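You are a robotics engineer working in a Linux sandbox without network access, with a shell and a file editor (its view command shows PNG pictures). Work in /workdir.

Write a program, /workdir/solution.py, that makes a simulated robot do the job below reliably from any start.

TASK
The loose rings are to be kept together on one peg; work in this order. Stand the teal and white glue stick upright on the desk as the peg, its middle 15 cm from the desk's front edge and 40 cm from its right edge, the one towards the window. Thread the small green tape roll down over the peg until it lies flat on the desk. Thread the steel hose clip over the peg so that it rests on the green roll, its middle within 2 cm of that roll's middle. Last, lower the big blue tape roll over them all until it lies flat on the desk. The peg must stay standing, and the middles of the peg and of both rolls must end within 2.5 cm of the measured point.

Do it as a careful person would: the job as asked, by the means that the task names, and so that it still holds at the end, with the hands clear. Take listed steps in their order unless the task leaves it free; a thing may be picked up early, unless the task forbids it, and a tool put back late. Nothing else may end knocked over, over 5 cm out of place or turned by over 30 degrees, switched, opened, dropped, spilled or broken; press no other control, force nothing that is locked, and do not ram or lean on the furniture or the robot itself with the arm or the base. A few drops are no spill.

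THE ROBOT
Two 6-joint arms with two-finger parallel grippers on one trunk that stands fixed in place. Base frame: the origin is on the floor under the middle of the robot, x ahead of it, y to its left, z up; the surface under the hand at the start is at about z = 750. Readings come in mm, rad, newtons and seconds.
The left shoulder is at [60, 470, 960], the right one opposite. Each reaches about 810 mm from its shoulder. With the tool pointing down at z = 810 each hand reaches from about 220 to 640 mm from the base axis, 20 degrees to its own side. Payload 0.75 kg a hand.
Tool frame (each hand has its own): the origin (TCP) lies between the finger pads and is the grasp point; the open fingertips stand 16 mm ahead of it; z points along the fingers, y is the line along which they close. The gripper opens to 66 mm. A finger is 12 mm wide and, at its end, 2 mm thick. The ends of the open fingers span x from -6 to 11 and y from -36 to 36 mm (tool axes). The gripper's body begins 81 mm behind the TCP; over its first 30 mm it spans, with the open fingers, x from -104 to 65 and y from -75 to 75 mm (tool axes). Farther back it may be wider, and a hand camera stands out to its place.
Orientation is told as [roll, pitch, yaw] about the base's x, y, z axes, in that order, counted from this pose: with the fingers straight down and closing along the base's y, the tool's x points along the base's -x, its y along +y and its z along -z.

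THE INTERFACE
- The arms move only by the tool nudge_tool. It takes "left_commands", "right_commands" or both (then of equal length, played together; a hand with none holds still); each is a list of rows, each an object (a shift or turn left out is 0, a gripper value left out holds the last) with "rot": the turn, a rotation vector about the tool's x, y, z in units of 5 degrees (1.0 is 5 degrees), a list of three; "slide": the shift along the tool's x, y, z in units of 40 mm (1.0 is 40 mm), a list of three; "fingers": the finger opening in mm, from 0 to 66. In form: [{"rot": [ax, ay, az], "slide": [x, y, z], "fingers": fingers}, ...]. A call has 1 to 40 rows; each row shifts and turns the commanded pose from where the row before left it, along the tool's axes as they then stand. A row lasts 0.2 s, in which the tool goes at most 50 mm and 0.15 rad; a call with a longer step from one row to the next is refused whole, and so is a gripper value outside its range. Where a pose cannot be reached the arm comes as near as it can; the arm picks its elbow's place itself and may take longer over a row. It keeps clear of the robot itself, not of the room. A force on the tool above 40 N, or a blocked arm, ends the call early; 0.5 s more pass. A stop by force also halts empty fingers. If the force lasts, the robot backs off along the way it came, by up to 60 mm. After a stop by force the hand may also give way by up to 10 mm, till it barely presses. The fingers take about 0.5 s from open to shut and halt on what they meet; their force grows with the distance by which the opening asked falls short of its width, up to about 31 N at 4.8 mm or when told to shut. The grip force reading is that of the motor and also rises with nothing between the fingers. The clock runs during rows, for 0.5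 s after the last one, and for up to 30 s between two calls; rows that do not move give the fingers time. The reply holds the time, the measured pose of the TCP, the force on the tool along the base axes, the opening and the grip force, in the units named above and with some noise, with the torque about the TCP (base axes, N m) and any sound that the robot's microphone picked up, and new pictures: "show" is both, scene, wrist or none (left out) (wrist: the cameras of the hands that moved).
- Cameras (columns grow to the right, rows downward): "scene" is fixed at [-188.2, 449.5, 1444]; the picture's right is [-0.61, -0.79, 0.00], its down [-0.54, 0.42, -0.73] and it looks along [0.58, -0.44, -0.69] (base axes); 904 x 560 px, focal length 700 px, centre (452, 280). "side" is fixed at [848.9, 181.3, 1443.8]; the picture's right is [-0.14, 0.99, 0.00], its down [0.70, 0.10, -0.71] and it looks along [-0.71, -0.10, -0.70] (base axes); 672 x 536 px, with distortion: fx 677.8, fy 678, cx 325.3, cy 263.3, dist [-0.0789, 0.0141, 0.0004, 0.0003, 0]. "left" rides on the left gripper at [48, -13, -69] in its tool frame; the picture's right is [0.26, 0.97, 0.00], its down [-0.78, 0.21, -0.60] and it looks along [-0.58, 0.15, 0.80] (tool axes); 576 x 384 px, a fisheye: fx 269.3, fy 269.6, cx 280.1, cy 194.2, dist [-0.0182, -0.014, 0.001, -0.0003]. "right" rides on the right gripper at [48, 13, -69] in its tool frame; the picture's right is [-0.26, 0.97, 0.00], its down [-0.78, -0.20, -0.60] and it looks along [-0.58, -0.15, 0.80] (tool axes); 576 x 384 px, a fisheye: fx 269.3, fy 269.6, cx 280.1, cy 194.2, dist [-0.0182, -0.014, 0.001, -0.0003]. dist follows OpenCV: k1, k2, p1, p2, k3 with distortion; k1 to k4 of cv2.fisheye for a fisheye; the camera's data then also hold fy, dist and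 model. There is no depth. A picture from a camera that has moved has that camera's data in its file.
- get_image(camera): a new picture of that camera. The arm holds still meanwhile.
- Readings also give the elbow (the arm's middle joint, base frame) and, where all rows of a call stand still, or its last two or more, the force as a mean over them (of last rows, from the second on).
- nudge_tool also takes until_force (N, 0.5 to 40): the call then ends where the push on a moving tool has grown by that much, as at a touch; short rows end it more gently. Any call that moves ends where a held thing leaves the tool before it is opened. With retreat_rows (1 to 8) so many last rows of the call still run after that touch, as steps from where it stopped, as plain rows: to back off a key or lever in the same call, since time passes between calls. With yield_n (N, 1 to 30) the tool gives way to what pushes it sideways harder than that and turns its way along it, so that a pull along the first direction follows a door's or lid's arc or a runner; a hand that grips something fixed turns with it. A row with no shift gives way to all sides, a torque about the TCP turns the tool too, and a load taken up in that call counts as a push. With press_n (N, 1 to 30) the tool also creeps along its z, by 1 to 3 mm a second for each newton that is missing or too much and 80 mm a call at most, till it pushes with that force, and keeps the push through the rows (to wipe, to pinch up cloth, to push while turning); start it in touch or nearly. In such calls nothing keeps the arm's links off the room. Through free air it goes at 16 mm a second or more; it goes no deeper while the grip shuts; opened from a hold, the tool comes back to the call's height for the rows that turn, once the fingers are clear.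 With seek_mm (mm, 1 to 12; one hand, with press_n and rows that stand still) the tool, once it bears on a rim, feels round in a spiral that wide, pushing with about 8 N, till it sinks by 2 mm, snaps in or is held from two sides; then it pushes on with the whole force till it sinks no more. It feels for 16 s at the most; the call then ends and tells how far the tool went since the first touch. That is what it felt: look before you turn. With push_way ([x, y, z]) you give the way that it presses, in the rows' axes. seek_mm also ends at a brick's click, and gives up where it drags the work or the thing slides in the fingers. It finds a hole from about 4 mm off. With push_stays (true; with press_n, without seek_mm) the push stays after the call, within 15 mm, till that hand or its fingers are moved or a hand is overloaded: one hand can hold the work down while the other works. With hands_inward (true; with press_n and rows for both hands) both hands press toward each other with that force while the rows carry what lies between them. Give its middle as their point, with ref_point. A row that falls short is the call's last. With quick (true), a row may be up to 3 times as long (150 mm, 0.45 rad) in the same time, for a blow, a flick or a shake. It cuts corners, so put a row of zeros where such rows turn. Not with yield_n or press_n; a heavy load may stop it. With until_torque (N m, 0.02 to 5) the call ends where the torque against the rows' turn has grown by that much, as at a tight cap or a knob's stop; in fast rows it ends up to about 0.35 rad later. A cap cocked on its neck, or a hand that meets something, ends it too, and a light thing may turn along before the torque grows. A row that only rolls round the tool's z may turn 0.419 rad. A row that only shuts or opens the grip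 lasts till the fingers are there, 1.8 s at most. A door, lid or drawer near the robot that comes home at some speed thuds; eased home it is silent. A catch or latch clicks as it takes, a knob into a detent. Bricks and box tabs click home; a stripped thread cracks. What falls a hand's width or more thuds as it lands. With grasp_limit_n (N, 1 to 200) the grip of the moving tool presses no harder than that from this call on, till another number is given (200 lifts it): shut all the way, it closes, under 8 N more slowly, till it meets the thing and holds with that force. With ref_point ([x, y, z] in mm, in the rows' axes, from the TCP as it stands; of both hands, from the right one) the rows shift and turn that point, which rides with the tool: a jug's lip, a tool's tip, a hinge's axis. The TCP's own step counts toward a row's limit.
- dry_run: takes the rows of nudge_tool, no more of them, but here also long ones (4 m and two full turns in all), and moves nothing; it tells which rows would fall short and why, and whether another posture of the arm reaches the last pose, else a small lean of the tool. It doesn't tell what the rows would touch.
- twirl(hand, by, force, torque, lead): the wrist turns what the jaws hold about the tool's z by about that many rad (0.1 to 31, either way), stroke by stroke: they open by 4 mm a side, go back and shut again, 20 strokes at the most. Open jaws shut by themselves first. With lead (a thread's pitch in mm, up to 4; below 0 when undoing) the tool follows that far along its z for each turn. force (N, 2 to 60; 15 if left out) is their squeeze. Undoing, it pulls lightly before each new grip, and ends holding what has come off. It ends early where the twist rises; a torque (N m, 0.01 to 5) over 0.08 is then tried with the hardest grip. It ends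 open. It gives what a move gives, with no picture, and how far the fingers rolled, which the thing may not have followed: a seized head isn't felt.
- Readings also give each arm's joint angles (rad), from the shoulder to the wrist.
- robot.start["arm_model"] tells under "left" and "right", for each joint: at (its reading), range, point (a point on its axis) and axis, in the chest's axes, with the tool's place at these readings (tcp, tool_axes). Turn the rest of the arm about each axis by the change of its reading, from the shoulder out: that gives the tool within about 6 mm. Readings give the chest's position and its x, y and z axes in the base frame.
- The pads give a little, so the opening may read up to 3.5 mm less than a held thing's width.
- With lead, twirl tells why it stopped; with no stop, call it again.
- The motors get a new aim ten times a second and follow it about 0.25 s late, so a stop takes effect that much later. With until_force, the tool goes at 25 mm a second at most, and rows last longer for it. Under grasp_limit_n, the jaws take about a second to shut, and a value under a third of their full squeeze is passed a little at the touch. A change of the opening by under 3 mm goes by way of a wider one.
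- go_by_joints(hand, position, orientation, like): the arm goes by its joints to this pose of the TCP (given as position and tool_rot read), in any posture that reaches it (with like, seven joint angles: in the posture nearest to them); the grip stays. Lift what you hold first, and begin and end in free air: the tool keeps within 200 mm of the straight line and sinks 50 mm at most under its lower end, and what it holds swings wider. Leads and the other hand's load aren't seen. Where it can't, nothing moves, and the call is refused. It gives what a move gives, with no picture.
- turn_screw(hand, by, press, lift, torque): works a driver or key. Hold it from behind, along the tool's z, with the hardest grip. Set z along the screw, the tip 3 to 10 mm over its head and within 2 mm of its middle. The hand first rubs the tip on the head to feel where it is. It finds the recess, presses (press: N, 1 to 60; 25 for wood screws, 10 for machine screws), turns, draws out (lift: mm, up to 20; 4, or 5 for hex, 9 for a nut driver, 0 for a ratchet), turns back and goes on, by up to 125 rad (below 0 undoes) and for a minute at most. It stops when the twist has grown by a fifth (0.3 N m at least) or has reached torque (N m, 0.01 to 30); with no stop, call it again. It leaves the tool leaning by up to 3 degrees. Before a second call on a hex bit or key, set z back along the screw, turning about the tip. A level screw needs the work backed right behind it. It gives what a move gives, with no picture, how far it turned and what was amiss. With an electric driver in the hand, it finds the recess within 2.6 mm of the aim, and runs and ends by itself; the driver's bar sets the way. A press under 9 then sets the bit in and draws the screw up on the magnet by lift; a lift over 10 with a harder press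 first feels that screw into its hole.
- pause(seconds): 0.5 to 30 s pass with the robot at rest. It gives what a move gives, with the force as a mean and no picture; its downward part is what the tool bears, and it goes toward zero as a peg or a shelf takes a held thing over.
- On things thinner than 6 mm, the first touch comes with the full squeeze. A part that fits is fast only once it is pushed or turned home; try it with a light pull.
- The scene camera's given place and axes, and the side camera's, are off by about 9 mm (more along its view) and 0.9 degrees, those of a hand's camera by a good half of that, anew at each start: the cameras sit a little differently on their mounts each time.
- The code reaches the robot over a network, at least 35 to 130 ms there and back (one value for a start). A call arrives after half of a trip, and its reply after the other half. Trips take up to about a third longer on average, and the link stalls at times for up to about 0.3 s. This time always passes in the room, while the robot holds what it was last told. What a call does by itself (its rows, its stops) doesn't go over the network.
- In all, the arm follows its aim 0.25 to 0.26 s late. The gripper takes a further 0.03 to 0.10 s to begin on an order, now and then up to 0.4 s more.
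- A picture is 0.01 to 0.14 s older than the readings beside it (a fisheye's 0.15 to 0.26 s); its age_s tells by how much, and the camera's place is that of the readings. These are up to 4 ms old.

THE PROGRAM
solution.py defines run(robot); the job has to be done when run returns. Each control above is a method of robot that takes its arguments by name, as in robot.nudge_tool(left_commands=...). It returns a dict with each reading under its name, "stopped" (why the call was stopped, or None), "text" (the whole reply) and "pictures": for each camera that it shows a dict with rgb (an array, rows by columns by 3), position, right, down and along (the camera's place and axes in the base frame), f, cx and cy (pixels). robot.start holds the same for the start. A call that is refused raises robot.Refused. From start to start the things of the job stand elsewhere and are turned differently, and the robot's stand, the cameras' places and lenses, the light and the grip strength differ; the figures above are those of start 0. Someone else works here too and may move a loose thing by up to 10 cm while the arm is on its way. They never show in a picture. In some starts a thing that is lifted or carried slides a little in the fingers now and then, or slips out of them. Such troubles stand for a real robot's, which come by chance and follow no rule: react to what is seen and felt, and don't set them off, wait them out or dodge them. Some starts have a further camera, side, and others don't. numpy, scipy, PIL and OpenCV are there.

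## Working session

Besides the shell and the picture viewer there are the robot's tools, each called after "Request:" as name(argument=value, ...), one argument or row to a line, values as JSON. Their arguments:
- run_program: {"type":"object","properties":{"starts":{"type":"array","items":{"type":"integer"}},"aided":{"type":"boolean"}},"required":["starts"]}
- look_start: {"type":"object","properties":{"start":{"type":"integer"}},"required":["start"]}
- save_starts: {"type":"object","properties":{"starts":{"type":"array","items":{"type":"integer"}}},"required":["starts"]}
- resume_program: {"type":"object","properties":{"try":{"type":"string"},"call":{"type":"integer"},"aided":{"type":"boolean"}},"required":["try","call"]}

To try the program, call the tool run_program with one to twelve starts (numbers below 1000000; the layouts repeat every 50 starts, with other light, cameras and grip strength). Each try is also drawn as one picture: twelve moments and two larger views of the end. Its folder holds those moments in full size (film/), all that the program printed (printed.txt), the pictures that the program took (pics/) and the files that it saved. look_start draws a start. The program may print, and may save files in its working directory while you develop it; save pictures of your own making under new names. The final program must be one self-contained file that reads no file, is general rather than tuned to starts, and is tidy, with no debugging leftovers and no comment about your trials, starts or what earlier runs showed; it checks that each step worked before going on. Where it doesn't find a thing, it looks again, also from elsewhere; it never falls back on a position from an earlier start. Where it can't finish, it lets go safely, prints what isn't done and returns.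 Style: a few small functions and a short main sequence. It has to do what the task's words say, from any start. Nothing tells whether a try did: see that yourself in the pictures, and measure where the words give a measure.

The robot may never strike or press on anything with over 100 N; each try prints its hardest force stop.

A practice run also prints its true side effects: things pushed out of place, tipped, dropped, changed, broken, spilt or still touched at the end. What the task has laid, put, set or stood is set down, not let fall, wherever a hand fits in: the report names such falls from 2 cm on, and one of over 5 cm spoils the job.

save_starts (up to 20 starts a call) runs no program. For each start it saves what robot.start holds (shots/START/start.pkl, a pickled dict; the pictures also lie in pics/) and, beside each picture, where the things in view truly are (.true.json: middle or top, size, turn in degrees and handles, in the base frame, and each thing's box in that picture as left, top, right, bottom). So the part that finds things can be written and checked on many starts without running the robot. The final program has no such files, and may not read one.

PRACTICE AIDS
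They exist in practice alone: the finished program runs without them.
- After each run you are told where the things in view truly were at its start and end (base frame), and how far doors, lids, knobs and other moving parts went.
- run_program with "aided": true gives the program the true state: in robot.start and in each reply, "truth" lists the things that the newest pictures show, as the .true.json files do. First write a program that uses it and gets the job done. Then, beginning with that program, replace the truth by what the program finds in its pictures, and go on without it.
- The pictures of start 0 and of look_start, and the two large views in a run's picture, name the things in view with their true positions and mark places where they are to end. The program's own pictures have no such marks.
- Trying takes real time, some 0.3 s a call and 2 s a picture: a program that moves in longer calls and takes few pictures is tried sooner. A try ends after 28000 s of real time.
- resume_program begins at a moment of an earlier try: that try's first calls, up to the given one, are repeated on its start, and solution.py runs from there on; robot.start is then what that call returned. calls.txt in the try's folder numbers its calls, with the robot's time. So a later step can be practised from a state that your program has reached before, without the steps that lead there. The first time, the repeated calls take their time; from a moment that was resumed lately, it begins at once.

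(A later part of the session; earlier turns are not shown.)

View /workdir/tmp/a.png

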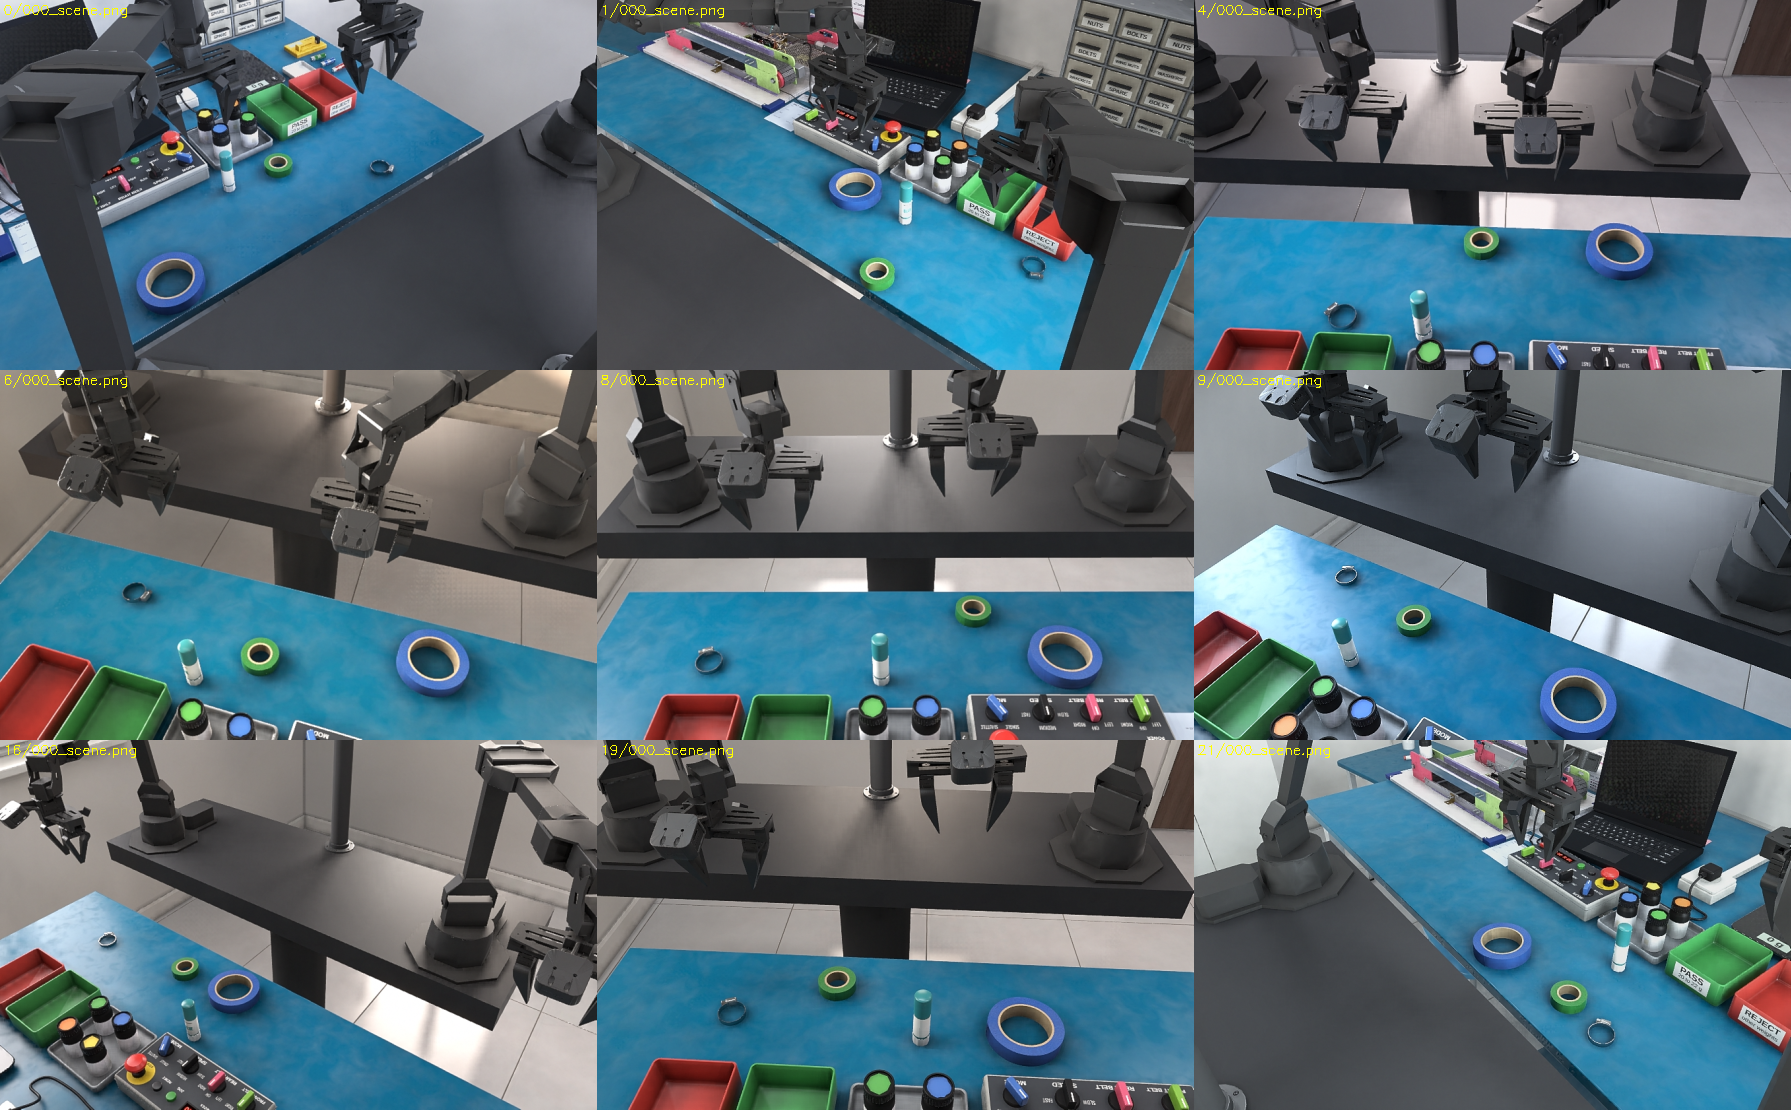

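View /workdir/tmp/b.png

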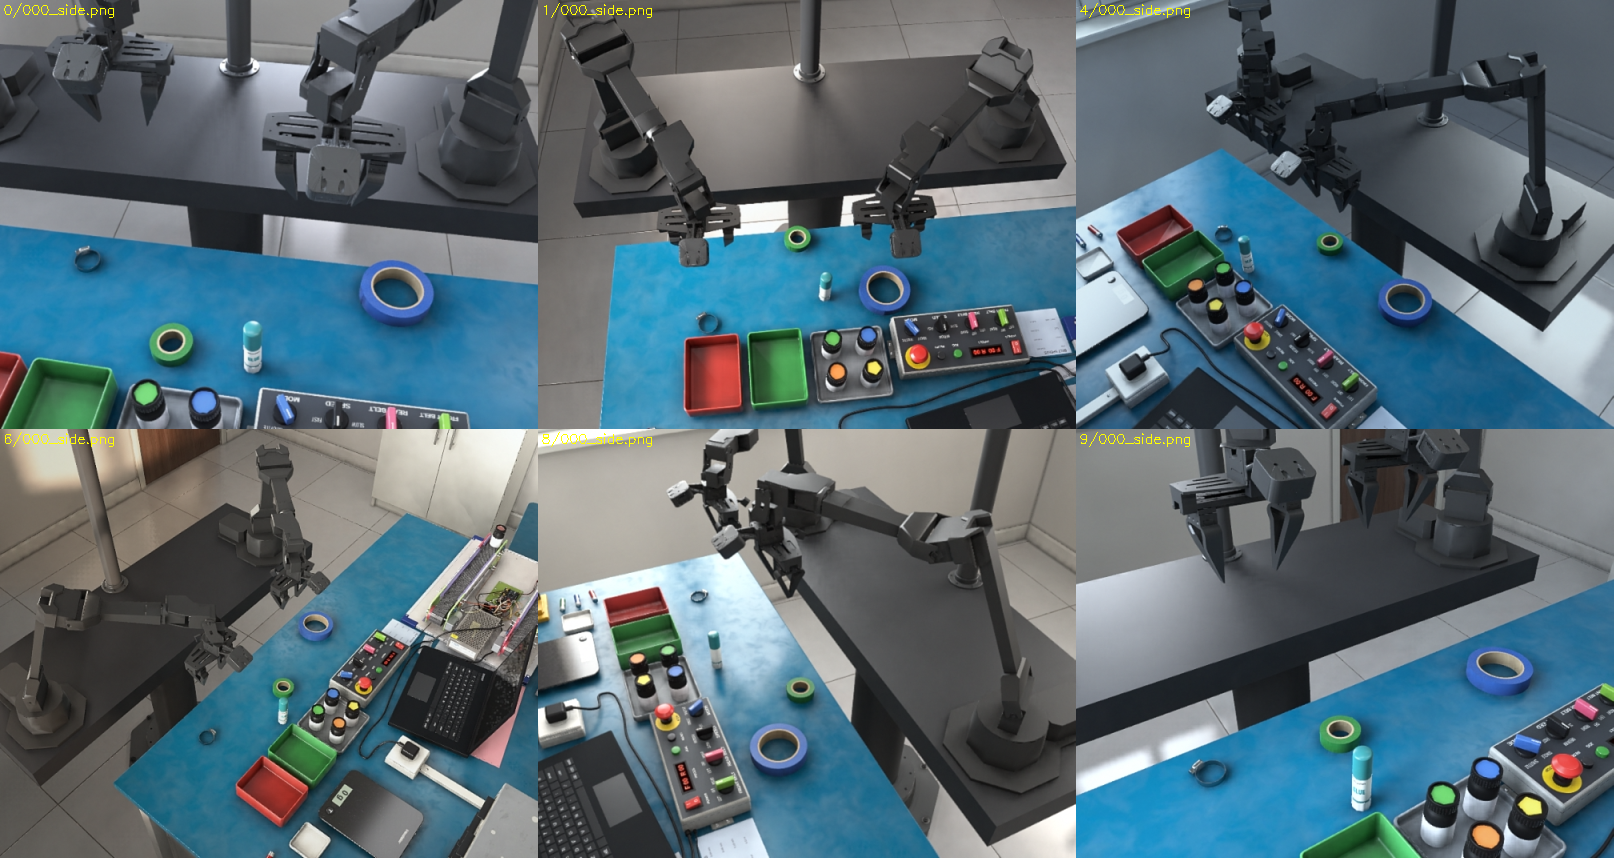

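View /workdir/tmp/c.png

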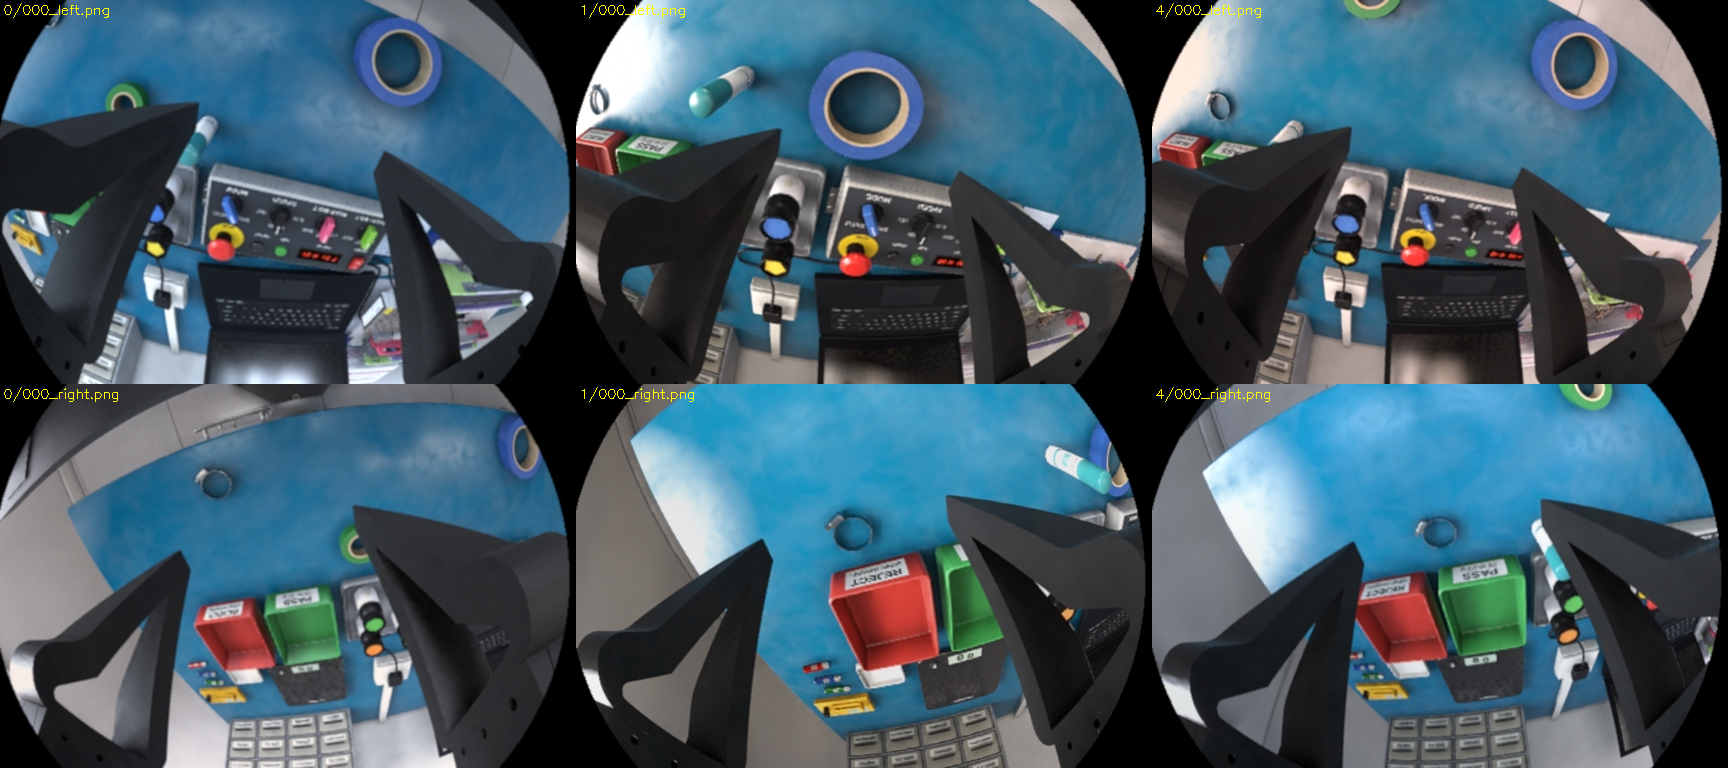

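```bash
cd /workdir; cat > geo.py <<'E'
import numpy as np, pickle, json, glob, cv2
from scipy.spatial.transform import Rotation as Rot
R0=np.diag([-1.,1,-1])
def toolR(rpy): return Rot.from_euler('xyz',rpy).as_matrix()@R0
def load(i):
    s=pickle.load(open(f'/workdir/shots/{i}/start.pkl','rb'))
    T={}
    for f in glob.glob(f'/workdir/shots/{i}/pics/*.true.json'):
        for t in json.load(open(f))['things']: T[t['name']]=t
    return s,T
E
python3 -c "
from geo import *
np.set_printoptions(precision=3,suppress=True,linewidth=200)
for i in range(0,40,2):
    s,T=load(i)
    for h in ['left']:
        p=s['pictures'][h]; R=toolR(s[h+'_tool_rot']); t=np.array(s[h+'_position'])
        print(i,h,(R.T@(p['position']-t)).round(1),R.T@p['along'],R.T@p['right'],p['f'],p['cx'],p['cy'],p['dist'],p['rgb'].shape[:2])
for i in range(0,40,3):
    s,T=load(i)
    for h in ['right']:
        p=s['pictures'][h]; R=toolR(s[h+'_tool_rot']); t=np.array(s[h+'_position'])
        print(i,h,(R.T@(p['position']-t)).round(1),R.T@p['along'],p['f'])
for i in range(0,40,3):
    s,T=load(i)
    for h in ['scene','side']:
        p=s['pictures'][h]
        print(i,h,p['position'],p['f'],p['rgb'].shape[:2],p.get('model'),end=' | ')
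    print()
"
python3 - <<'E'
import cv2,numpy as np,json
ims=[]
for i,c in [(9,'side'),(0,'side'),(19,'scene'),(1,'left')]:
    im=cv2.imread(f'shots/{i}/pics/000_{c}.png'); T={t['name']:t for t in json.load(open(f'shots/{i}/pics/000_{c}.true.json'))['things']}
    row=[]
    for n in ['glue stick','insulating tape','hose clip','masking tape']:
        if n not in T: row.append(np.zeros((300,300,3),np.uint8)); continue
        b=T[n]['box']; cx,cy=(b[0]+b[2])//2,(b[1]+b[3])//2; r=max(b[2]-b[0],b[3]-b[1])//2+6
        row.append(cv2.resize(cv2.getRectSubPix(im,(2*r,2*r),(cx,cy)),(300,300),interpolation=cv2.INTER_CUBIC))
    ims.append(np.hstack(row))
cv2.imwrite('tmp/a.png',np.vstack(ims))
E
```

```text
0 left [ 50.2 -12.5 -69.2] [-0.576  0.153  0.803] [ 0.256  0.967 -0.   ] 269.3 280.1 194.2 [-0.018 -0.014  0.001 -0.   ] (384, 576)
2 left [ 49.5 -12.1 -69.2] [-0.577  0.154  0.802] [ 0.257  0.966 -0.001] 269.3 280.1 194.2 [-0.018 -0.014  0.001 -0.   ] (384, 576)
4 left [ 47.9 -10.8 -69.2] [-0.576  0.152  0.803] [0.257 0.966 0.001] 269.3 280.1 194.2 [-0.018 -0.014  0.001 -0.   ] (384, 576)
6 left [ 49.6 -12.7 -69. ] [-0.577  0.152  0.802] [0.255 0.967 0.   ] 269.3 280.1 194.2 [-0.018 -0.014  0.001 -0.   ] (384, 576)
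8 left [ 46.4 -13.6 -68.9] [-0.578  0.153  0.802] [ 0.256  0.967 -0.001] 269.3 280.1 194.2 [-0.018 -0.014  0.001 -0.   ] (384, 576)
10 left [ 49.8 -12.4 -68.8] [-0.578  0.153  0.802] [ 0.255  0.967 -0.   ] 269.3 280.1 194.2 [-0.018 -0.014  0.001 -0.   ] (384, 576)
12 left [ 46.1 -13.  -69.1] [-0.576  0.153  0.803] [0.258 0.966 0.   ] 269.3 280.1 194.2 [-0.018 -0.014  0.001 -0.   ] (384, 576)
14 left [ 47.7 -10.9 -67.6] [-0.575  0.153  0.804] [ 0.256  0.967 -0.001] 269.3 280.1 194.2 [-0.018 -0.014  0.001 -0.   ] (384, 576)
16 left [ 48.5 -10.3 -69. ] [-0.577  0.154  0.802] [ 0.257  0.966 -0.001] 269.3 280.1 194.2 [-0.018 -0.014  0.001 -0.   ] (384, 576)
18 left [ 49.7 -12.4 -68.9] [-0.576  0.152  0.803] [ 0.255  0.967 -0.   ] 269.3 280.1 194.2 [-0.018 -0.014  0.001 -0.   ] (384, 576)
20 left [ 46.7 -14.3 -68.9] [-0.577  0.153  0.802] [ 0.257  0.966 -0.   ] 269.3 280.1 194.2 [-0.018 -0.014  0.001 -0.   ] (384, 576)
22 left [ 49.3 -11.4 -69. ] [-0.576  0.153  0.803] [0.257 0.967 0.   ] 269.3 280.1 194.2 [-0.018 -0.014  0.001 -0.   ] (384, 576)
24 left [ 46.9 -14.5 -69. ] [-0.578  0.154  0.801] [ 0.255  0.967 -0.001] 269.3 280.1 194.2 [-0.018 -0.014  0.001 -0.   ] (384, 576)
26 left [ 47.  -15.1 -69. ] [-0.574  0.153  0.804] [0.258 0.966 0.   ] 269.3 280.1 194.2 [-0.018 -0.014  0.001 -0.   ] (384, 576)
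28 left [ 48.3 -10.8 -69.2] [-0.575  0.153  0.804] [ 0.257  0.966 -0.   ] 269.3 280.1 194.2 [-0.018 -0.014  0.001 -0.   ] (384, 576)
30 left [ 48.5 -14.4 -69.5] [-0.576  0.154  0.803] [ 0.259  0.966 -0.   ] 269.3 280.1 194.2 [-0.018 -0.014  0.001 -0.   ] (384, 576)
32 left [ 46.2 -13.  -69.2] [-0.576  0.155  0.802] [ 0.256  0.967 -0.003] 269.3 280.1 194.2 [-0.018 -0.014  0.001 -0.   ] (384, 576)
34 left [ 46.4 -11.3 -69.1] [-0.577  0.152  0.802] [0.256 0.967 0.001] 269.3 280.1 194.2 [-0.018 -0.014  0.001 -0.   ] (384, 576)
36 left [ 45.9 -12.9 -69.6] [-0.577  0.152  0.802] [0.256 0.967 0.001] 269.3 280.1 194.2 [-0.018 -0.014  0.001 -0.   ] (384, 576)
38 left [ 49.4 -14.2 -69.3] [-0.577  0.152  0.803] [0.256 0.967 0.001] 269.3 280.1 194.2 [-0.018 -0.014  0.001 -0.   ] (384, 576)
0 right [ 47.5  12.4 -70. ] [-0.576 -0.153  0.803] 269.3
3 right [ 47.5  12.7 -70. ] [-0.577 -0.153  0.802] 269.3
6 right [ 47.5  12.5 -69.7] [-0.577 -0.153  0.802] 269.3
9 right [ 47.5  12.9 -69.5] [-0.578 -0.153  0.802] 269.3
12 right [ 47.9  13.1 -70.1] [-0.577 -0.152  0.802] 269.3
15 right [ 47.7  12.4 -69.8] [-0.576 -0.153  0.803] 269.3
18 right [ 47.6  12.3 -70. ] [-0.576 -0.153  0.803] 269.3
21 right [ 47.9  12.4 -69.9] [-0.576 -0.152  0.803] 269.3
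24 right [ 47.3  13.1 -69.5] [-0.578 -0.152  0.802] 269.3
27 right [ 48.   12.5 -69.7] [-0.577 -0.152  0.803] 269.3
30 right [ 47.6  12.5 -70. ] [-0.578 -0.151  0.802] 269.3
33 right [ 47.8  13.4 -70.2] [-0.577 -0.155  0.802] 269.3
36 right [ 47.9  12.9 -69.9] [-0.577 -0.153  0.803] 269.3
39 right [ 47.4  12.7 -70. ] [-0.576 -0.151  0.804] 269.3
0 scene [-188.2  449.5 1444. ] 699.7 (560, 904) None | 0 side [ 848.9  181.3 1443.8] 677.8 (536, 672) radial | 
3 scene [ 866.4  603.2 1820.5] 769.3 (560, 904) None | 3 side [ 858.3 -497.5 1772.6] 677.8 (536, 672) radial | 
6 scene [ 877.4  239.1 1486.1] 769.3 (560, 904) None | 6 side [1022.8 -760.3 2022.8] 677.8 (536, 672) radial | 
9 scene [ 788.8  371.1 1393.1] 716.5 (560, 904) None | 9 side [ 833.9 -352.1 1301. ] 642.3 (536, 672) radial | 
12 scene [ 753.7  323.8 1523.9] 757.4 (560, 904) None | 12 side [ 809.5 -393.  1791.8] 677.8 (536, 672) radial | 
15 scene [ 822.5  302.2 1474. ] 704.1 (560, 904) None | 15 side [1014.1 -592.  1535.2] 677.8 (536, 672) radial | 
18 scene [1063.9 -430.6 1630.3] 769.3 (560, 904) None | 18 side [ 772.6  378.9 1409.6] 677.8 (536, 672) radial | 
21 scene [-121.7 -494.3 1388.6] 769.3 (560, 904) None | 21 side [ 814.4  190.4 1387.8] 611.0 (536, 672) radial | 
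24 scene [ 997.4  206.6 1336.5] 769.3 (560, 904) None | 24 side [ 907.1  886.9 1522.3] 677.8 (536, 672) radial | 
27 scene [ 943.9  499.5 1732.9] 769.3 (560, 904) None | 27 side [ 805.7  -48.6 1524.1] 622.9 (536, 672) radial | 
30 scene [ 859.8  148.2 1424.1] 769.3 (560, 904) None | 30 side [ -99.3  470.2 1424.2] 622.0 (536, 672) radial | 
33 scene [ 868.6  353.9 1380. ] 769.3 (560, 904) None | 33 side [ 402.5 -623.4 1340.6] 562.7 (536, 672) radial | 
36 scene [ 767.7  536.  1338.7] 769.3 (560, 904) None | 36 side [ 817.  -425.8 1338.3] 620.9 (536, 672) radial | 
39 scene [ 858.6  506.2 1288.6] 750.6 (560, 904) None | 39 side [ 851.3 -224.3 1288.7] 677.8 (536, 672) radial | 
```

View /workdir/tmp/a.png

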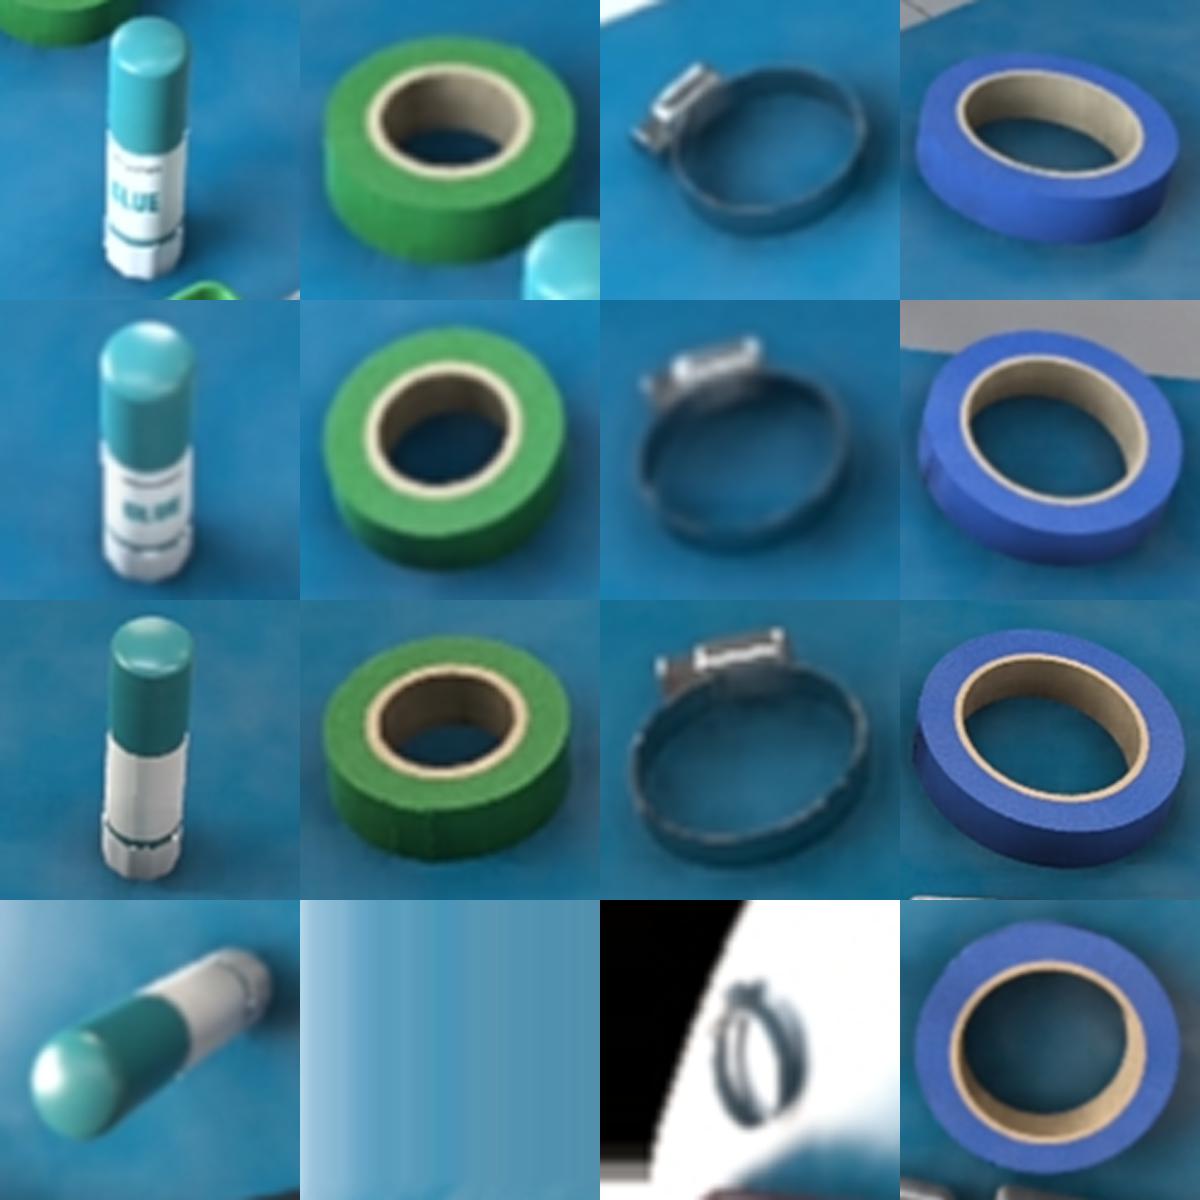

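```bash
cd /workdir; cat > solution.py <<'E'
import numpy as np, pickle
from scipy.spatial.transform import Rotation as Rot
np.set_printoptions(precision=2,suppress=True,linewidth=200)
R0=np.diag([-1.,1,-1])
LOG=[]
def toolR(rpy): return Rot.from_euler('xyz',rpy).as_matrix()@R0
def orient(yaw,tilt): return Rot.from_euler('ZY',[yaw,-tilt],degrees=True).as_matrix()@R0
class Hand:
    def __init__(s,robot,name):
        s.robot,s.name=robot,name; s.read(robot.start); s.cp,s.cR=s.p.copy(),s.R.copy()
    def read(s,r):
        s.r=r; s.p=np.array(r[s.name+'_position']); s.R=toolR(r[s.name+'_tool_rot'])
    def go(s,p,R=None,fingers=None,step=25,tag='',**kw):
        R=s.cR if R is None else R; p=np.array(p,float)
        rv=Rot.from_matrix(s.cR.T@R).as_rotvec(); d=p-s.cp
        n=int(max(1,np.ceil(np.linalg.norm(d)/step),np.ceil(np.linalg.norm(rv)/0.1)))
        rows=[];C=s.cR
        for k in range(n):
            row={'slide':list(C.T@d/n/40),'rot':list(np.degrees(rv)/n/5)}
            if fingers is not None: row['fingers']=fingers
            rows.append(row); C=C@Rot.from_rotvec(rv/n).as_matrix()
        r=s.robot.nudge_tool(**{s.name+'_commands':rows},**kw); s.cp,s.cR=p,R; s.read(r)
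        print(s.name,tag,'t',r['time_s'],'cmd',p,'err',s.p-p,'rot',np.degrees(Rot.from_matrix(s.R@R.T).as_rotvec()),'F',r[s.name+'_wrist_force'],'w',r[s.name+'_grip_width'],r['stopped'])
        LOG.append((s.name,tag,p,R,r))
        return r
def run(robot):
    L,Rr=Hand(robot,'left'),Hand(robot,'right')
    T={t['name']:t for t in robot.start['truth']} if isinstance(robot.start['truth'],list) else robot.start['truth']
    print(list(T))
    r=Rr.go(Rr.cp); print(r['text']); print(list(r))
    Rr.go(Rr.cp)
    L.go([300,380,960],orient(-20,0),show='wrist',tag='park')
    Rr.go([330,-150,900],orient(45,10),show='wrist')
    for w in (45,25,0,66): Rr.go(Rr.cp,fingers=w); Rr.go(Rr.cp,show='wrist',tag='fing')
    for ax in range(3):
        for d in (1,1,1,1,2,2,-1,-1,-1,-1,-2,-2):
            Rr.go(Rr.cp+np.eye(3)[ax]*d)
    for z in (890,880,870,860,850,840): Rr.go([330,-150,z])
    g=np.array([450,8,0])
    for tilt,back,z in [(10,60,900),(10,30,860),(25,30,860),(25,0,820),(25,0,790),(35,30,820),(35,60,900)]:
        Rr.go(g+[-back*.63,-back*.77,z],orient(50,tilt)); Rr.go(Rr.cp,show='wrist',tag='green')
    Rr.go([300,-300,950],orient(0,0),show='wrist')
    r=robot.dry_run(right_commands=[{'slide':[-15,0,0],'rot':[0,0,0]}]); print(r)
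    pickle.dump(LOG,open('log.pkl','wb'))
E
```

```text
(no output)
```

Request:
run_program(
  starts=[0],
  aided=true,
)

```text
start 0: the program ran to its end; ended at 64 s after 70 calls; force stops 0; side effects: none; picture: runs/003_start0/film.png
truly, at the start (base frame, mm): glue stick middle [461.0, 128.0, 798.0], turned 107.0 degrees; teal desk front strip top [385.0, 400.0, 750.0], turned -90.0 degrees; insulating tape middle [450.0, 8.0, 759.0], turned -76.0 degrees; hose clip middle [309.0, -174.0, 756.0], turned -58.0 degrees; masking tape middle [310.0, 334.0, 762.0], turned 21.0 degrees; mode dial middle [546.0, 181.0, 802.0], turned to 0.0 degrees (shut 0.0, open 60.0); speed dial middle [546.0, 246.0, 802.0], turned to 90.0 degrees (shut 0.0, open 180.0); blue-spot cap middle [561.0, 83.0, 821.0], turned -90.0 degrees; rear belt selector middle [546.0, 312.0, 802.0], turned to 0.0 degrees (shut -45.0, open 45.0); emergency stop button middle [608.0, 179.0, 819.0], slid to 0.0 (shut 0.0, open 6.0); blue-topped cylinder middle [561.0, 83.0, 789.0], turned -90.0 degrees; reset button middle [609.0, 230.0, 794.0], slid to -0.0 (shut 0.0, open 3.0); front belt selector middle [546.0, 378.0, 802.0], turned to 0.0 degrees (shut -45.0, open 45.0); jog button middle [609.0, 265.0, 794.0], slid to -0.0 (shut 0.0, open 3.0); green-spot cap middle [561.0, 11.0, 821.0], turned -40.0 degrees; yellow-spot cap middle [629.0, 83.0, 821.0], turned 10.0 degrees
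truly, at the end (base frame, mm): glue stick middle [461.0, 128.0, 798.0], turned 107.0 degrees; teal desk front strip top [385.0, 400.0, 750.0], turned -90.0 degrees; insulating tape middle [445.0, 69.0, 759.0], turned -71.0 degrees; hose clip middle [309.0, -174.0, 756.0], turned -58.0 degrees; masking tape middle [310.0, 334.0, 762.0], turned 21.0 degrees; front belt selector middle [546.0, 378.0, 802.0], turned to 0.0 degrees (shut -45.0, open 45.0); rear belt selector middle [546.0, 312.0, 802.0], turned to 0.0 degrees (shut -45.0, open 45.0); speed dial middle [546.0, 246.0, 802.0], turned to 90.0 degrees (shut 0.0, open 180.0); reject bin middle [595.0, -235.0, 775.0], turned -90.0 degrees; power switch middle [609.0, 390.0, 796.0], turned to 11.0 degrees (shut -11.0, open 11.0); mode dial middle [546.0, 181.0, 802.0], turned to 0.0 degrees (shut 0.0, open 60.0); speed table note middle [569.0, 479.0, 751.0]; jog button middle [609.0, 265.0, 794.0], slid to -0.0 (shut 0.0, open 3.0); reset button middle [609.0, 230.0, 794.0], slid to -0.0 (shut 0.0, open 3.0); emergency stop button middle [608.0, 179.0, 819.0], slid to 0.0 (shut 0.0, open 6.0); pass bin middle [595.0, -105.0, 775.0], turned -90.0 degrees
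truly, parts that move: mode dial turns from 0 (shut) to 60 (open) degrees: 0 at the start, 0 to 0 on the way, 0 at the end; speed dial turns from 0 (shut) to 180 (open) degrees: 90 at the start, 90 to 90 on the way, 90 at the end; rear belt selector turns from -45 (shut) to 45 (open) degrees: 0 at the start, 0 to 0 on the way, 0 at the end; emergency stop button slides from 0 (shut) to 6 (open) mm: 0 at the start, 0 to 0 on the way, 0 at the end; reset button slides from 0 (shut) to 3 (open) mm: -0 at the start, -0 to -0 on the way, -0 at the end; front belt selector turns from -45 (shut) to 45 (open) degrees: 0 at the start, 0 to 0 on the way, 0 at the end; jog button slides from 0 (shut) to 3 (open) mm: -0 at the start, -0 to -0 on the way, -0 at the end; power switch turns from -11 (shut) to 11 (open) degrees: 11 at the start, 11 to 11 on the way, 11 at the end
ulating tape', 'centre': [445.0, 69.0, 759.0], 'size': [62.0, 62.0, 19.0], 'yaw': -71.0, 'tilt': 0, 'foot_top_z': [750.0, 769.0]}, {'name': 'hose clip', 'centre': [309.0, -174.0, 756.0], 'size': [42.0, 49.0, 12.0], 'yaw': -58.0, 'tilt': 0, 'foot_top_z': [750.0, 762.0]}, {'name': 'masking tape', 'centre': [310.0, 334.0, 762.0], 'size': [112.0, 112.0, 25.0], 'yaw': 21.0, 'tilt': 0, 'foot_top_z': [750.0, 775.0]}, {'name': 'front belt selector', 'centre': [546.0, 378.0, 802.0], 'handles': [[546.0, 378.0, 807.0]], 'moves': 'turns', 'axis': [0.0, 0.0, -1.0], 'pivot': [546.0, 378.0, 792.0], 'now': 0.0, 'shut_open': [-45.0, 45.0]}, {'name': 'rear belt selector', 'centre': [546.0, 312.0, 802.0], 'handles': [[546.0, 312.0, 807.0]], 'moves': 'turns', 'axis': [0.0, 0.0, -1.0], 'pivot': [546.0, 312.0, 792.0], 'now': 0.0, 'shut_open': [-45.0, 45.0]}, {'name': 'speed dial', 'centre': [546.0, 246.0, 802.0], 'handles': [[546.0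, 246.0, 807.0]], 'moves': 'turns', 'axis': [0.0, 0.0, -1.0], 'pivot': [546.0, 246.0, 792.0], 'now': 90.0, 'shut_open': [0.0, 180.0]}, {'name': 'reject bin', 'centre': [595.0, -235.0, 775.0], 'size': [112.0, 150.0, 50.0], 'yaw': -90.0, 'tilt': 0, 'foot_top_z': [750.0, 800.0]}, {'name': 'power switch', 'centre': [609.0, 390.0, 796.0], 'handles': [[610.0, 390.0, 800.0]], 'moves': 'turns', 'axis': [0.0, 1.0, 0.0], 'pivot': [609.0, 390.0, 795.0], 'now': 11.0, 'shut_open': [-11.0, 11.0]}, {'name': 'mode dial', 'centre': [546.0, 181.0, 802.0], 'handles': [[546.0, 181.0, 807.0]], 'moves': 'turns', 'axis': [0.0, 0.0, -1.0], 'pivot': [546.0, 181.0, 792.0], 'now': 0.0, 'shut_open': [0.0, 60.0]}, {'name': 'speed table note', 'centre': [569.0, 479.0, 751.0], 'corners': [[622.0, 429.0, 750.0], [622.0, 529.0, 750.0], [517.0, 529.0, 750.0], [517.0, 429.0, 750.0]], 'top_z': 751.0}, {'name': 'jog button', 'centre': [609.0, 265.0, 794.0], 'handles': [[609.0, 265.0, 799.0]], 'moves': 'slides', 'axis': [0.0, 0.0, -1.0], 'now': -0.0, 'shut_open': [0.0, 3.0]}, {'name': 'reset button', 'centre': [609.0, 230.0, 794.0], 'handles': [[609.0, 230.0, 799.0]], 'moves': 'slides', 'axis': [0.0, 0.0, -1.0], 'now': -0.0, 'shut_open': [0.0, 3.0]}, {'name': 'emergency stop button', 'centre': [608.0, 179.0, 819.0], 'handles': [[608.0, 179.0, 821.0]], 'moves': 'slides', 'axis': [0.0, 0.0, -1.0], 'now': 0.0, 'shut_open': [0.0, 6.0]}, {'name': 'pass bin', 'centre': [595.0, -105.0, 775.0], 'size': [112.0, 150.0, 50.0], 'yaw': -90.0, 'tilt': 0, 'foot_top_z': [750.0, 800.0]}], 'pictures': {}}
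```

```bash
cd /workdir; ls runs/003_start0 runs/003_start0/pics | head -30; grep -E '^(left|right) ' runs/003_start0/printed.txt | cut -c1-190; tail -1 runs/003_start0/printed.txt | cut -c1-900; head -5 runs/003_start0/calls.txt | cut -c1-300
```

```text
runs/003_start0:
calls.txt
film
film.png
log.pkl
pics
printed.txt
solution.py

runs/003_start0/pics:
000_left.json
000_left.png
000_right.json
000_right.png
000_scene.json
000_scene.png
000_side.json
000_side.png
003_left.json
003_left.png
004_right.json
004_right.png
007_right.json
007_right.png
009_right.json
009_right.png
011_right.json
011_right.png
014_right.json
014_right.png
right  t 0.8 cmd [ 279.3  -77.7 1036.8] err [ 0.3  0.2 -0.1] rot [-0.   -0.11  0.  ] F [4.7, 8.0, 4.9] w 66.0 None
right joints allow a turn about the tool's z of: [1.92, -4.014]
right  t 1.6 cmd [ 279.3  -77.7 1036.8] err [ 0.3  0.2 -0.2] rot [ 0.   -0.11  0.11] F [5.1, 6.8, 4.3] w 66.0 None
left park t 4.0 cmd [300. 380. 960.] err [ 1.7 -3.9 -0.2] rot [-0.13  0.47  0.23] F [11.9, -5.2, 1.8] w 66.2 None
right  t 6.5 cmd [ 330. -150.  900.] err [-0.9  1.2 -5.7] rot [-0.63  0.79 -0.12] F [9.1, 12.2, -1.1] w 66.0 None
right  t 7.4 cmd [ 330. -150.  900.] err [-0.8  0.8 -6.2] rot [-0.63  0.79  0.05] F [6.0, 9.0, -3.5] w 45.0 None
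right fing t 8.2 cmd [ 330. -150.  900.] err [-0.8  0.7 -6.2] rot [-0.63  0.79 -0.06] F [6.5, 8.5, -4.0] w 45.0 None
right  t 9.2 cmd [ 330. -150.  900.] err [-0.7  0.5 -5.7] rot [-0.63  0.79  0.05] F [6.0, 9.0, -3.0] w 25.0 None
right fing t 10.0 cmd [ 330. -150.  900.] err [-0.7  0.4 -5.7] rot [-0.63  0.79  0.05] F [5.7, 8.5, -3.6] w 25.0 None
right  t 10.9 cmd [ 330. -150.  900.] err [-0.7  0.3 -5.6] rot [-0.63  0.79  0.05] F [6.6, 9.0, -2.9] w 0.1 None
right fing t 11.7 cmd [ 330. -150.  900.] err [-0.8  0.2 -5.6] rot [-0.63  0.79  0.05] F [6.0, 7.9, -3.1] w 0.1 None
right  t 13.7 cmd [ 330. -150.  900.] err [-0.9  0.  -5.5] rot [-0.63  0.79  0.05] F [-2.2, -2.6, -1.6] w 65.8 None
right fing t 14.5 cmd [ 330. -150.  900.] err [-1.   0.  -5.7] rot [-0.71  0.87  0.05] F [-2.2, -3.3, -1.7] w 65.8 None
right  t 15.3 cmd [ 331. -150.  900.] err [-1.4 -0.3 -5.6] rot [-0.79  0.79  0.09] F [2.2, 5.1, -3.7] w 65.8 None
right  t 16.0 cmd [ 332. -150.  900.] err [-2.  -0.9 -5.4] rot [-0.71  0.87  0.11] F [2.0, 4.9, -4.2] w 65.8 None
right  t 16.8 cmd [ 333. -150.  900.] err [-2.5 -1.3 -5.3] rot [-0.71  0.87  0.11] F [-1.4, -0.3, -5.9] w 65.8 None
right  t 17.6 cmd [ 334. -150.  900.] err [-2.5 -1.7 -4.8] rot [-0.63  0.79  0.11] F [-5.3, -4.5, -6.0] w 65.8 None
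right  t 18.4 cmd [ 336. -150.  900.] err [-2.  -1.4 -3. ] rot [-0.51  0.67  0.11] F [-3.6, -3.6, -3.8] w 65.8 None
right  t 19.2 cmd [ 338. -150.  900.] err [-3.1 -1.9 -2.9] rot [-0.51  0.67  0.23] F [-4.4, -3.2, -2.1] w 65.8 None
right  t 20.0 cmd [ 337. -150.  900.] err [-1.8 -1.9 -2.6] rot [-0.43  0.59  0.11] F [-4.4, -3.1, -3.0] w 65.8 None
right  t 20.7 cmd [ 336. -150.  900.] err [-0.6 -1.7 -2.5] rot [-0.43  0.59  0.11] F [-0.8, 0.6, -1.3] w 65.8 None
right  t 21.5 cmd [ 335. -150.  900.] err [ 0.4 -1.6 -2.4] rot [-0.35  0.51  0.11] F [3.4, 2.8, -1.0] w 65.8 None
right  t 22.3 cmd [ 334. -150.  900.] err [ 0.9 -1.3 -2.5] rot [-0.35  0.51  0.11] F [7.3, 7.1, 0.5] w 65.8 None
right  t 23.1 cmd [ 332. -150.  900.] err [ 0.6 -1.3 -4.2] rot [-0.43  0.75  0.13] F [9.4, 10.7, -0.6] w 65.8 None
right  t 23.8 cmd [ 330. -150.  900.] err [ 1.2 -1.2 -4.8] rot [-0.47  0.79  0.13] F [10.0, 9.6, -0.8] w 65.8 None
right  t 24.6 cmd [ 330. -149.  900.] err [-0.3 -1.  -4.7] rot [-0.47  0.79  0.13] F [8.2, 7.9, -2.4] w 65.8 None
right  t 25.4 cmd [ 330. -148.  900.] err [-0.4 -2.  -4.6] rot [-0.47  0.79  0.13] F [4.5, 4.8, -2.1] w 65.8 None
right  t 26.1 cmd [ 330. -147.  900.] err [-1.2 -2.2 -4.5] rot [-0.47  0.79  0.02] F [2.2, -0.2, -3.3] w 65.8 None
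right  t 26.9 cmd [ 330. -146.  900.] err [-2.  -2.5 -4.4] rot [-0.39  0.71  0.02] F [-2.8, -4.4, -4.1] w 65.8 None
right  t 27.6 cmd [ 330. -144.  900.] err [-1.6 -2.5 -3. ] rot [-0.27  0.59  0.02] F [-5.1, -7.8, -4.6] w 65.8 None
right  t 28.4 cmd [ 330. -142.  900.] err [-1.4 -2.4 -0.8] rot [-0.06  0.38  0.02] F [-6.3, -9.7, -3.8] w 65.8 None
right  t 29.2 cmd [ 330. -143.  900.] err [-1.4 -1.4 -0.7] rot [-0.06  0.38  0.02] F [-5.3, -7.5, -3.4] w 65.8 None
right  t 30.0 cmd [ 330. -144.  900.] err [-1.3 -0.3 -0.6] rot [-0.06  0.38  0.02] F [-1.6, -0.3, 0.0] w 65.8 None
right  t 30.7 cmd [ 330. -145.  900.] err [-1.2  0.7 -0.6] rot [-0.06  0.38  0.02] F [3.0, 2.9, 0.1] w 65.8 None
right  t 31.5 cmd [ 330. -146.  900.] err [-0.4  1.2 -0.8] rot [-0.06  0.38  0.13] F [5.3, 6.8, 1.5] w 65.8 None
right  t 32.3 cmd [ 330. -148.  900.] err [-0.9  1.3 -2.1] rot [-0.23  0.47  0.12] F [7.8, 10.5, 0.7] w 65.8 None
right  t 33.0 cmd [ 330. -150.  900.] err [-1.3  1.2 -4.3] rot [-0.47  0.63  0.23] F [6.9, 11.2, -0.4] w 65.8 None
right  t 33.8 cmd [ 330. -150.  901.] err [-1.2  0.5 -5.5] rot [-0.47  0.63  0.23] F [8.3, 10.9, -2.1] w 65.8 None
right  t 34.6 cmd [ 330. -150.  902.] err [-1.2  0.4 -6.4] rot [-0.47  0.63  0.23] F [5.0, 8.1, -5.0] w 65.8 None
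right  t 35.4 cmd [ 330. -150.  903.] err [-1.5 -0.2 -7.6] rot [-0.63  0.79  0.11] F [3.8, 5.8, -6.2] w 65.8 None
right  t 36.1 cmd [ 330. -150.  904.] err [-1.9 -0.7 -8.5] rot [-0.75  0.91  0.11] F [1.4, 3.6, -7.0] w 65.8 None
right  t 36.9 cmd [ 330. -150.  906.] err [ -2.6  -1.4 -10.1] rot [-1.08  1.07  0.09] F [-1.0, 0.4, -8.9] w 65.8 None
right  t 37.7 cmd [ 330. -150.  908.] err [ -2.9  -1.9 -10.9] rot [-1.12  1.11  0.09] F [0.5, 2.0, -9.3] w 65.8 None
right  t 38.4 cmd [ 330. -150.  907.] err [-2.8 -1.8 -9.4] rot [-1.08  1.07  0.09] F [2.5, 3.6, -5.5] w 65.8 None
right  t 39.2 cmd [ 330. -150.  906.] err [-2.5 -1.8 -8.3] rot [-1.08  1.07  0.09] F [2.4, 4.1, -4.2] w 65.8 None
right  t 40.0 cmd [ 330. -150.  905.] err [-2.2 -1.4 -7. ] rot [-0.91  0.91  0.09] F [2.5, 4.1, -3.6] w 65.8 None
right  t 40.7 cmd [ 330. -150.  904.] err [-1.3 -0.5 -5.6] rot [-0.63  0.79  0.11] F [5.5, 7.6, -1.6] w 65.8 None
right  t 41.5 cmd [ 330. -150.  902.] err [-0.8  0.2 -3.2] rot [-0.39  0.55  0.11] F [5.0, 7.9, -1.1] w 65.8 None
right  t 42.3 cmd [ 330. -150.  900.] err [-0.3  1.  -1.3] rot [-0.19  0.34  0.11] F [6.5, 9.4, 1.7] w 65.8 None
right  t 43.1 cmd [ 330. -150.  890.] err [0.2 1.5 4.7] rot [ 0.46 -0.22  0.12] F [2.3, 3.0, 5.3] w 65.8 None
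right  t 43.8 cmd [ 330. -150.  880.] err [0.8 2.7 7.1] rot [ 0.83 -0.35  0.27] F [0.7, 2.5, 6.6] w 65.8 None
right  t 44.6 cmd [ 330. -150.  870.] err [0.7 2.6 7.5] rot [ 0.83 -0.35  0.27] F [1.8, 2.5, 6.9] w 65.8 None
right  t 45.3 cmd [ 330. -150.  860.] err [1. 3. 8.] rot [ 0.83 -0.35  0.27] F [1.0, 2.5, 6.3] w 65.8 None
right  t 46.1 cmd [ 330. -150.  850.] err [1.2 3.2 7.7] rot [ 0.82 -0.27  0.16] F [2.4, 2.4, 7.0] w 65.8 None
right  t 46.9 cmd [ 330. -150.  840.] err [1.  3.1 7.8] rot [ 0.87 -0.31  0.28] F [1.6, 2.2, 7.4] w 65.8 None
right  t 48.9 cmd [412.2 -38.2 900. ] err [-0.9 -2.7  3.8] rot [ 0.24 -0.2  -0.32] F [-12.6, -16.9, -2.3] w 65.8 None
right green t 49.6 cmd [412.2 -38.2 900. ] err [-0.2 -1.8  4. ] rot [ 0.15 -0.13 -0.32] F [-13.6, -17.2, -2.6] w 65.8 None
right  t 50.6 cmd [431.1 -15.1 860. ] err [-1.4 -2.1  3.4] rot [-0.02  0.02 -0.1 ] F [-16.3, -18.5, -0.3] w 65.8 None
right green t 51.4 cmd [431.1 -15.1 860. ] err [-0.6 -1.6  3.5] rot [ 0.14  0.03 -0.08] F [-15.4, -18.1, -0.4] w 65.8 None
right  t 52.6 cmd [431.1 -15.1 860. ] err [ -0.6  -2.7 -17.8] rot [-1.48  1.38  0.01] F [14.1, 17.1, -4.4] w 65.8 None
right green t 53.3 cmd [431.1 -15.1 860. ] err [ -0.8  -3.  -18. ] rot [-1.46  1.23  0.02] F [14.3, 17.2, -4.6] w 65.8 None
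right  t 54.3 cmd [450.   8. 820.] err [-1.3 -2.6  3.7] rot [-0.15  0.12 -0.1 ] F [-12.3, -16.3, 1.2] w 65.8 None
right green t 55.1 cmd [450.   8. 820.] err [-0.9 -1.6  3.5] rot [-0.06  0.05 -0.1 ] F [-9.8, -13.3, 2.9] w 65.8 None
right  t 56.1 cmd [450.   8. 790.] err [0.3 0.3 5.2] rot [-0.01  0.01  0.02] F [-8.2, -10.2, 4.3] w 65.8 None
right green t 56.9 cmd [450.   8. 790.] err [0.2 0.5 4.7] rot [-0.01  0.01  0.02] F [-8.5, -11.0, 4.1] w 65.8 None
right  t 58.0 cmd [431.1 -15.1 820. ] err [ -1.2  -2.5 -16. ] rot [-1.55  1.17  0.01] F [12.8, 14.7, -7.8] w 65.8 None
right green t 58.8 cmd [431.1 -15.1 820. ] err [ -1.3  -2.6 -15.5] rot [-1.42  1.06  0.01] F [12.5, 14.8, -6.9] w 65.8 None
right  t 60.2 cmd [412.2 -38.2 900. ] err [  1.9   0.4 -14.2] rot [-0.77  0.77 -0.03] F [10.0, 13.6, -4.7] w 65.8 None
right green t 61.0 cmd [412.2 -38.2 900. ] err [  1.5   0.  -14.3] rot [-0.85  0.84 -0.03] F [10.4, 13.8, -6.0] w 65.8 None
right  t 63.9 cmd [ 300. -300.  950.] err [ 1.9  3.9 -2. ] rot [0.23 0.23 0.57] F [10.3, 9.2, -1.3] w 65.8 None
{'stopped': None, 'text': 'right hand would fall short: row 1 (row 1: the arm is stretched; short by 293.0 mm and 0.0 rad; no clear posture reaches the last pose from here)', 'right hand would fall short': 'row 1 (row 1: the arm is stretched; short by 293.0 mm and 0.0 rad; no clear posture reaches the last pose from here)', 'truth': [{'name': 'glue stick', 'centre': [461.0, 128.0, 798.0], 'size': [25.0, 24.0, 97.0], 'yaw': 107.0, 'tilt': 0, 'foot_top_z': [750.0, 847.0]}, {'name': 'teal desk front strip', 'top': [385.0, 400.0, 750.0], 'size': [1320.0, 240.0], 'yaw': -90.0}, {'name': 'insulating tape', 'centre': [445.0, 69.0, 759.0], 'size': [62.0, 62.0, 19.0], 'yaw': -71.0, 'tilt': 0, 'foot_top_z': [750.0, 769.0]}, {'name': 'hose clip',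 'centre': [309.0, -174.0, 756.0], 'size': [42.0, 49.0, 12.0], 'yaw': -58.0, 'tilt': 0, 'foot_top_z': [750.0, 762.0]}, {'name': 'masking tape', 'centre': [
1 0.8 s nudge_tool
2 1.6 s nudge_tool
3 4.0 s nudge_tool
4 6.5 s nudge_tool
5 7.4 s nudge_tool
```

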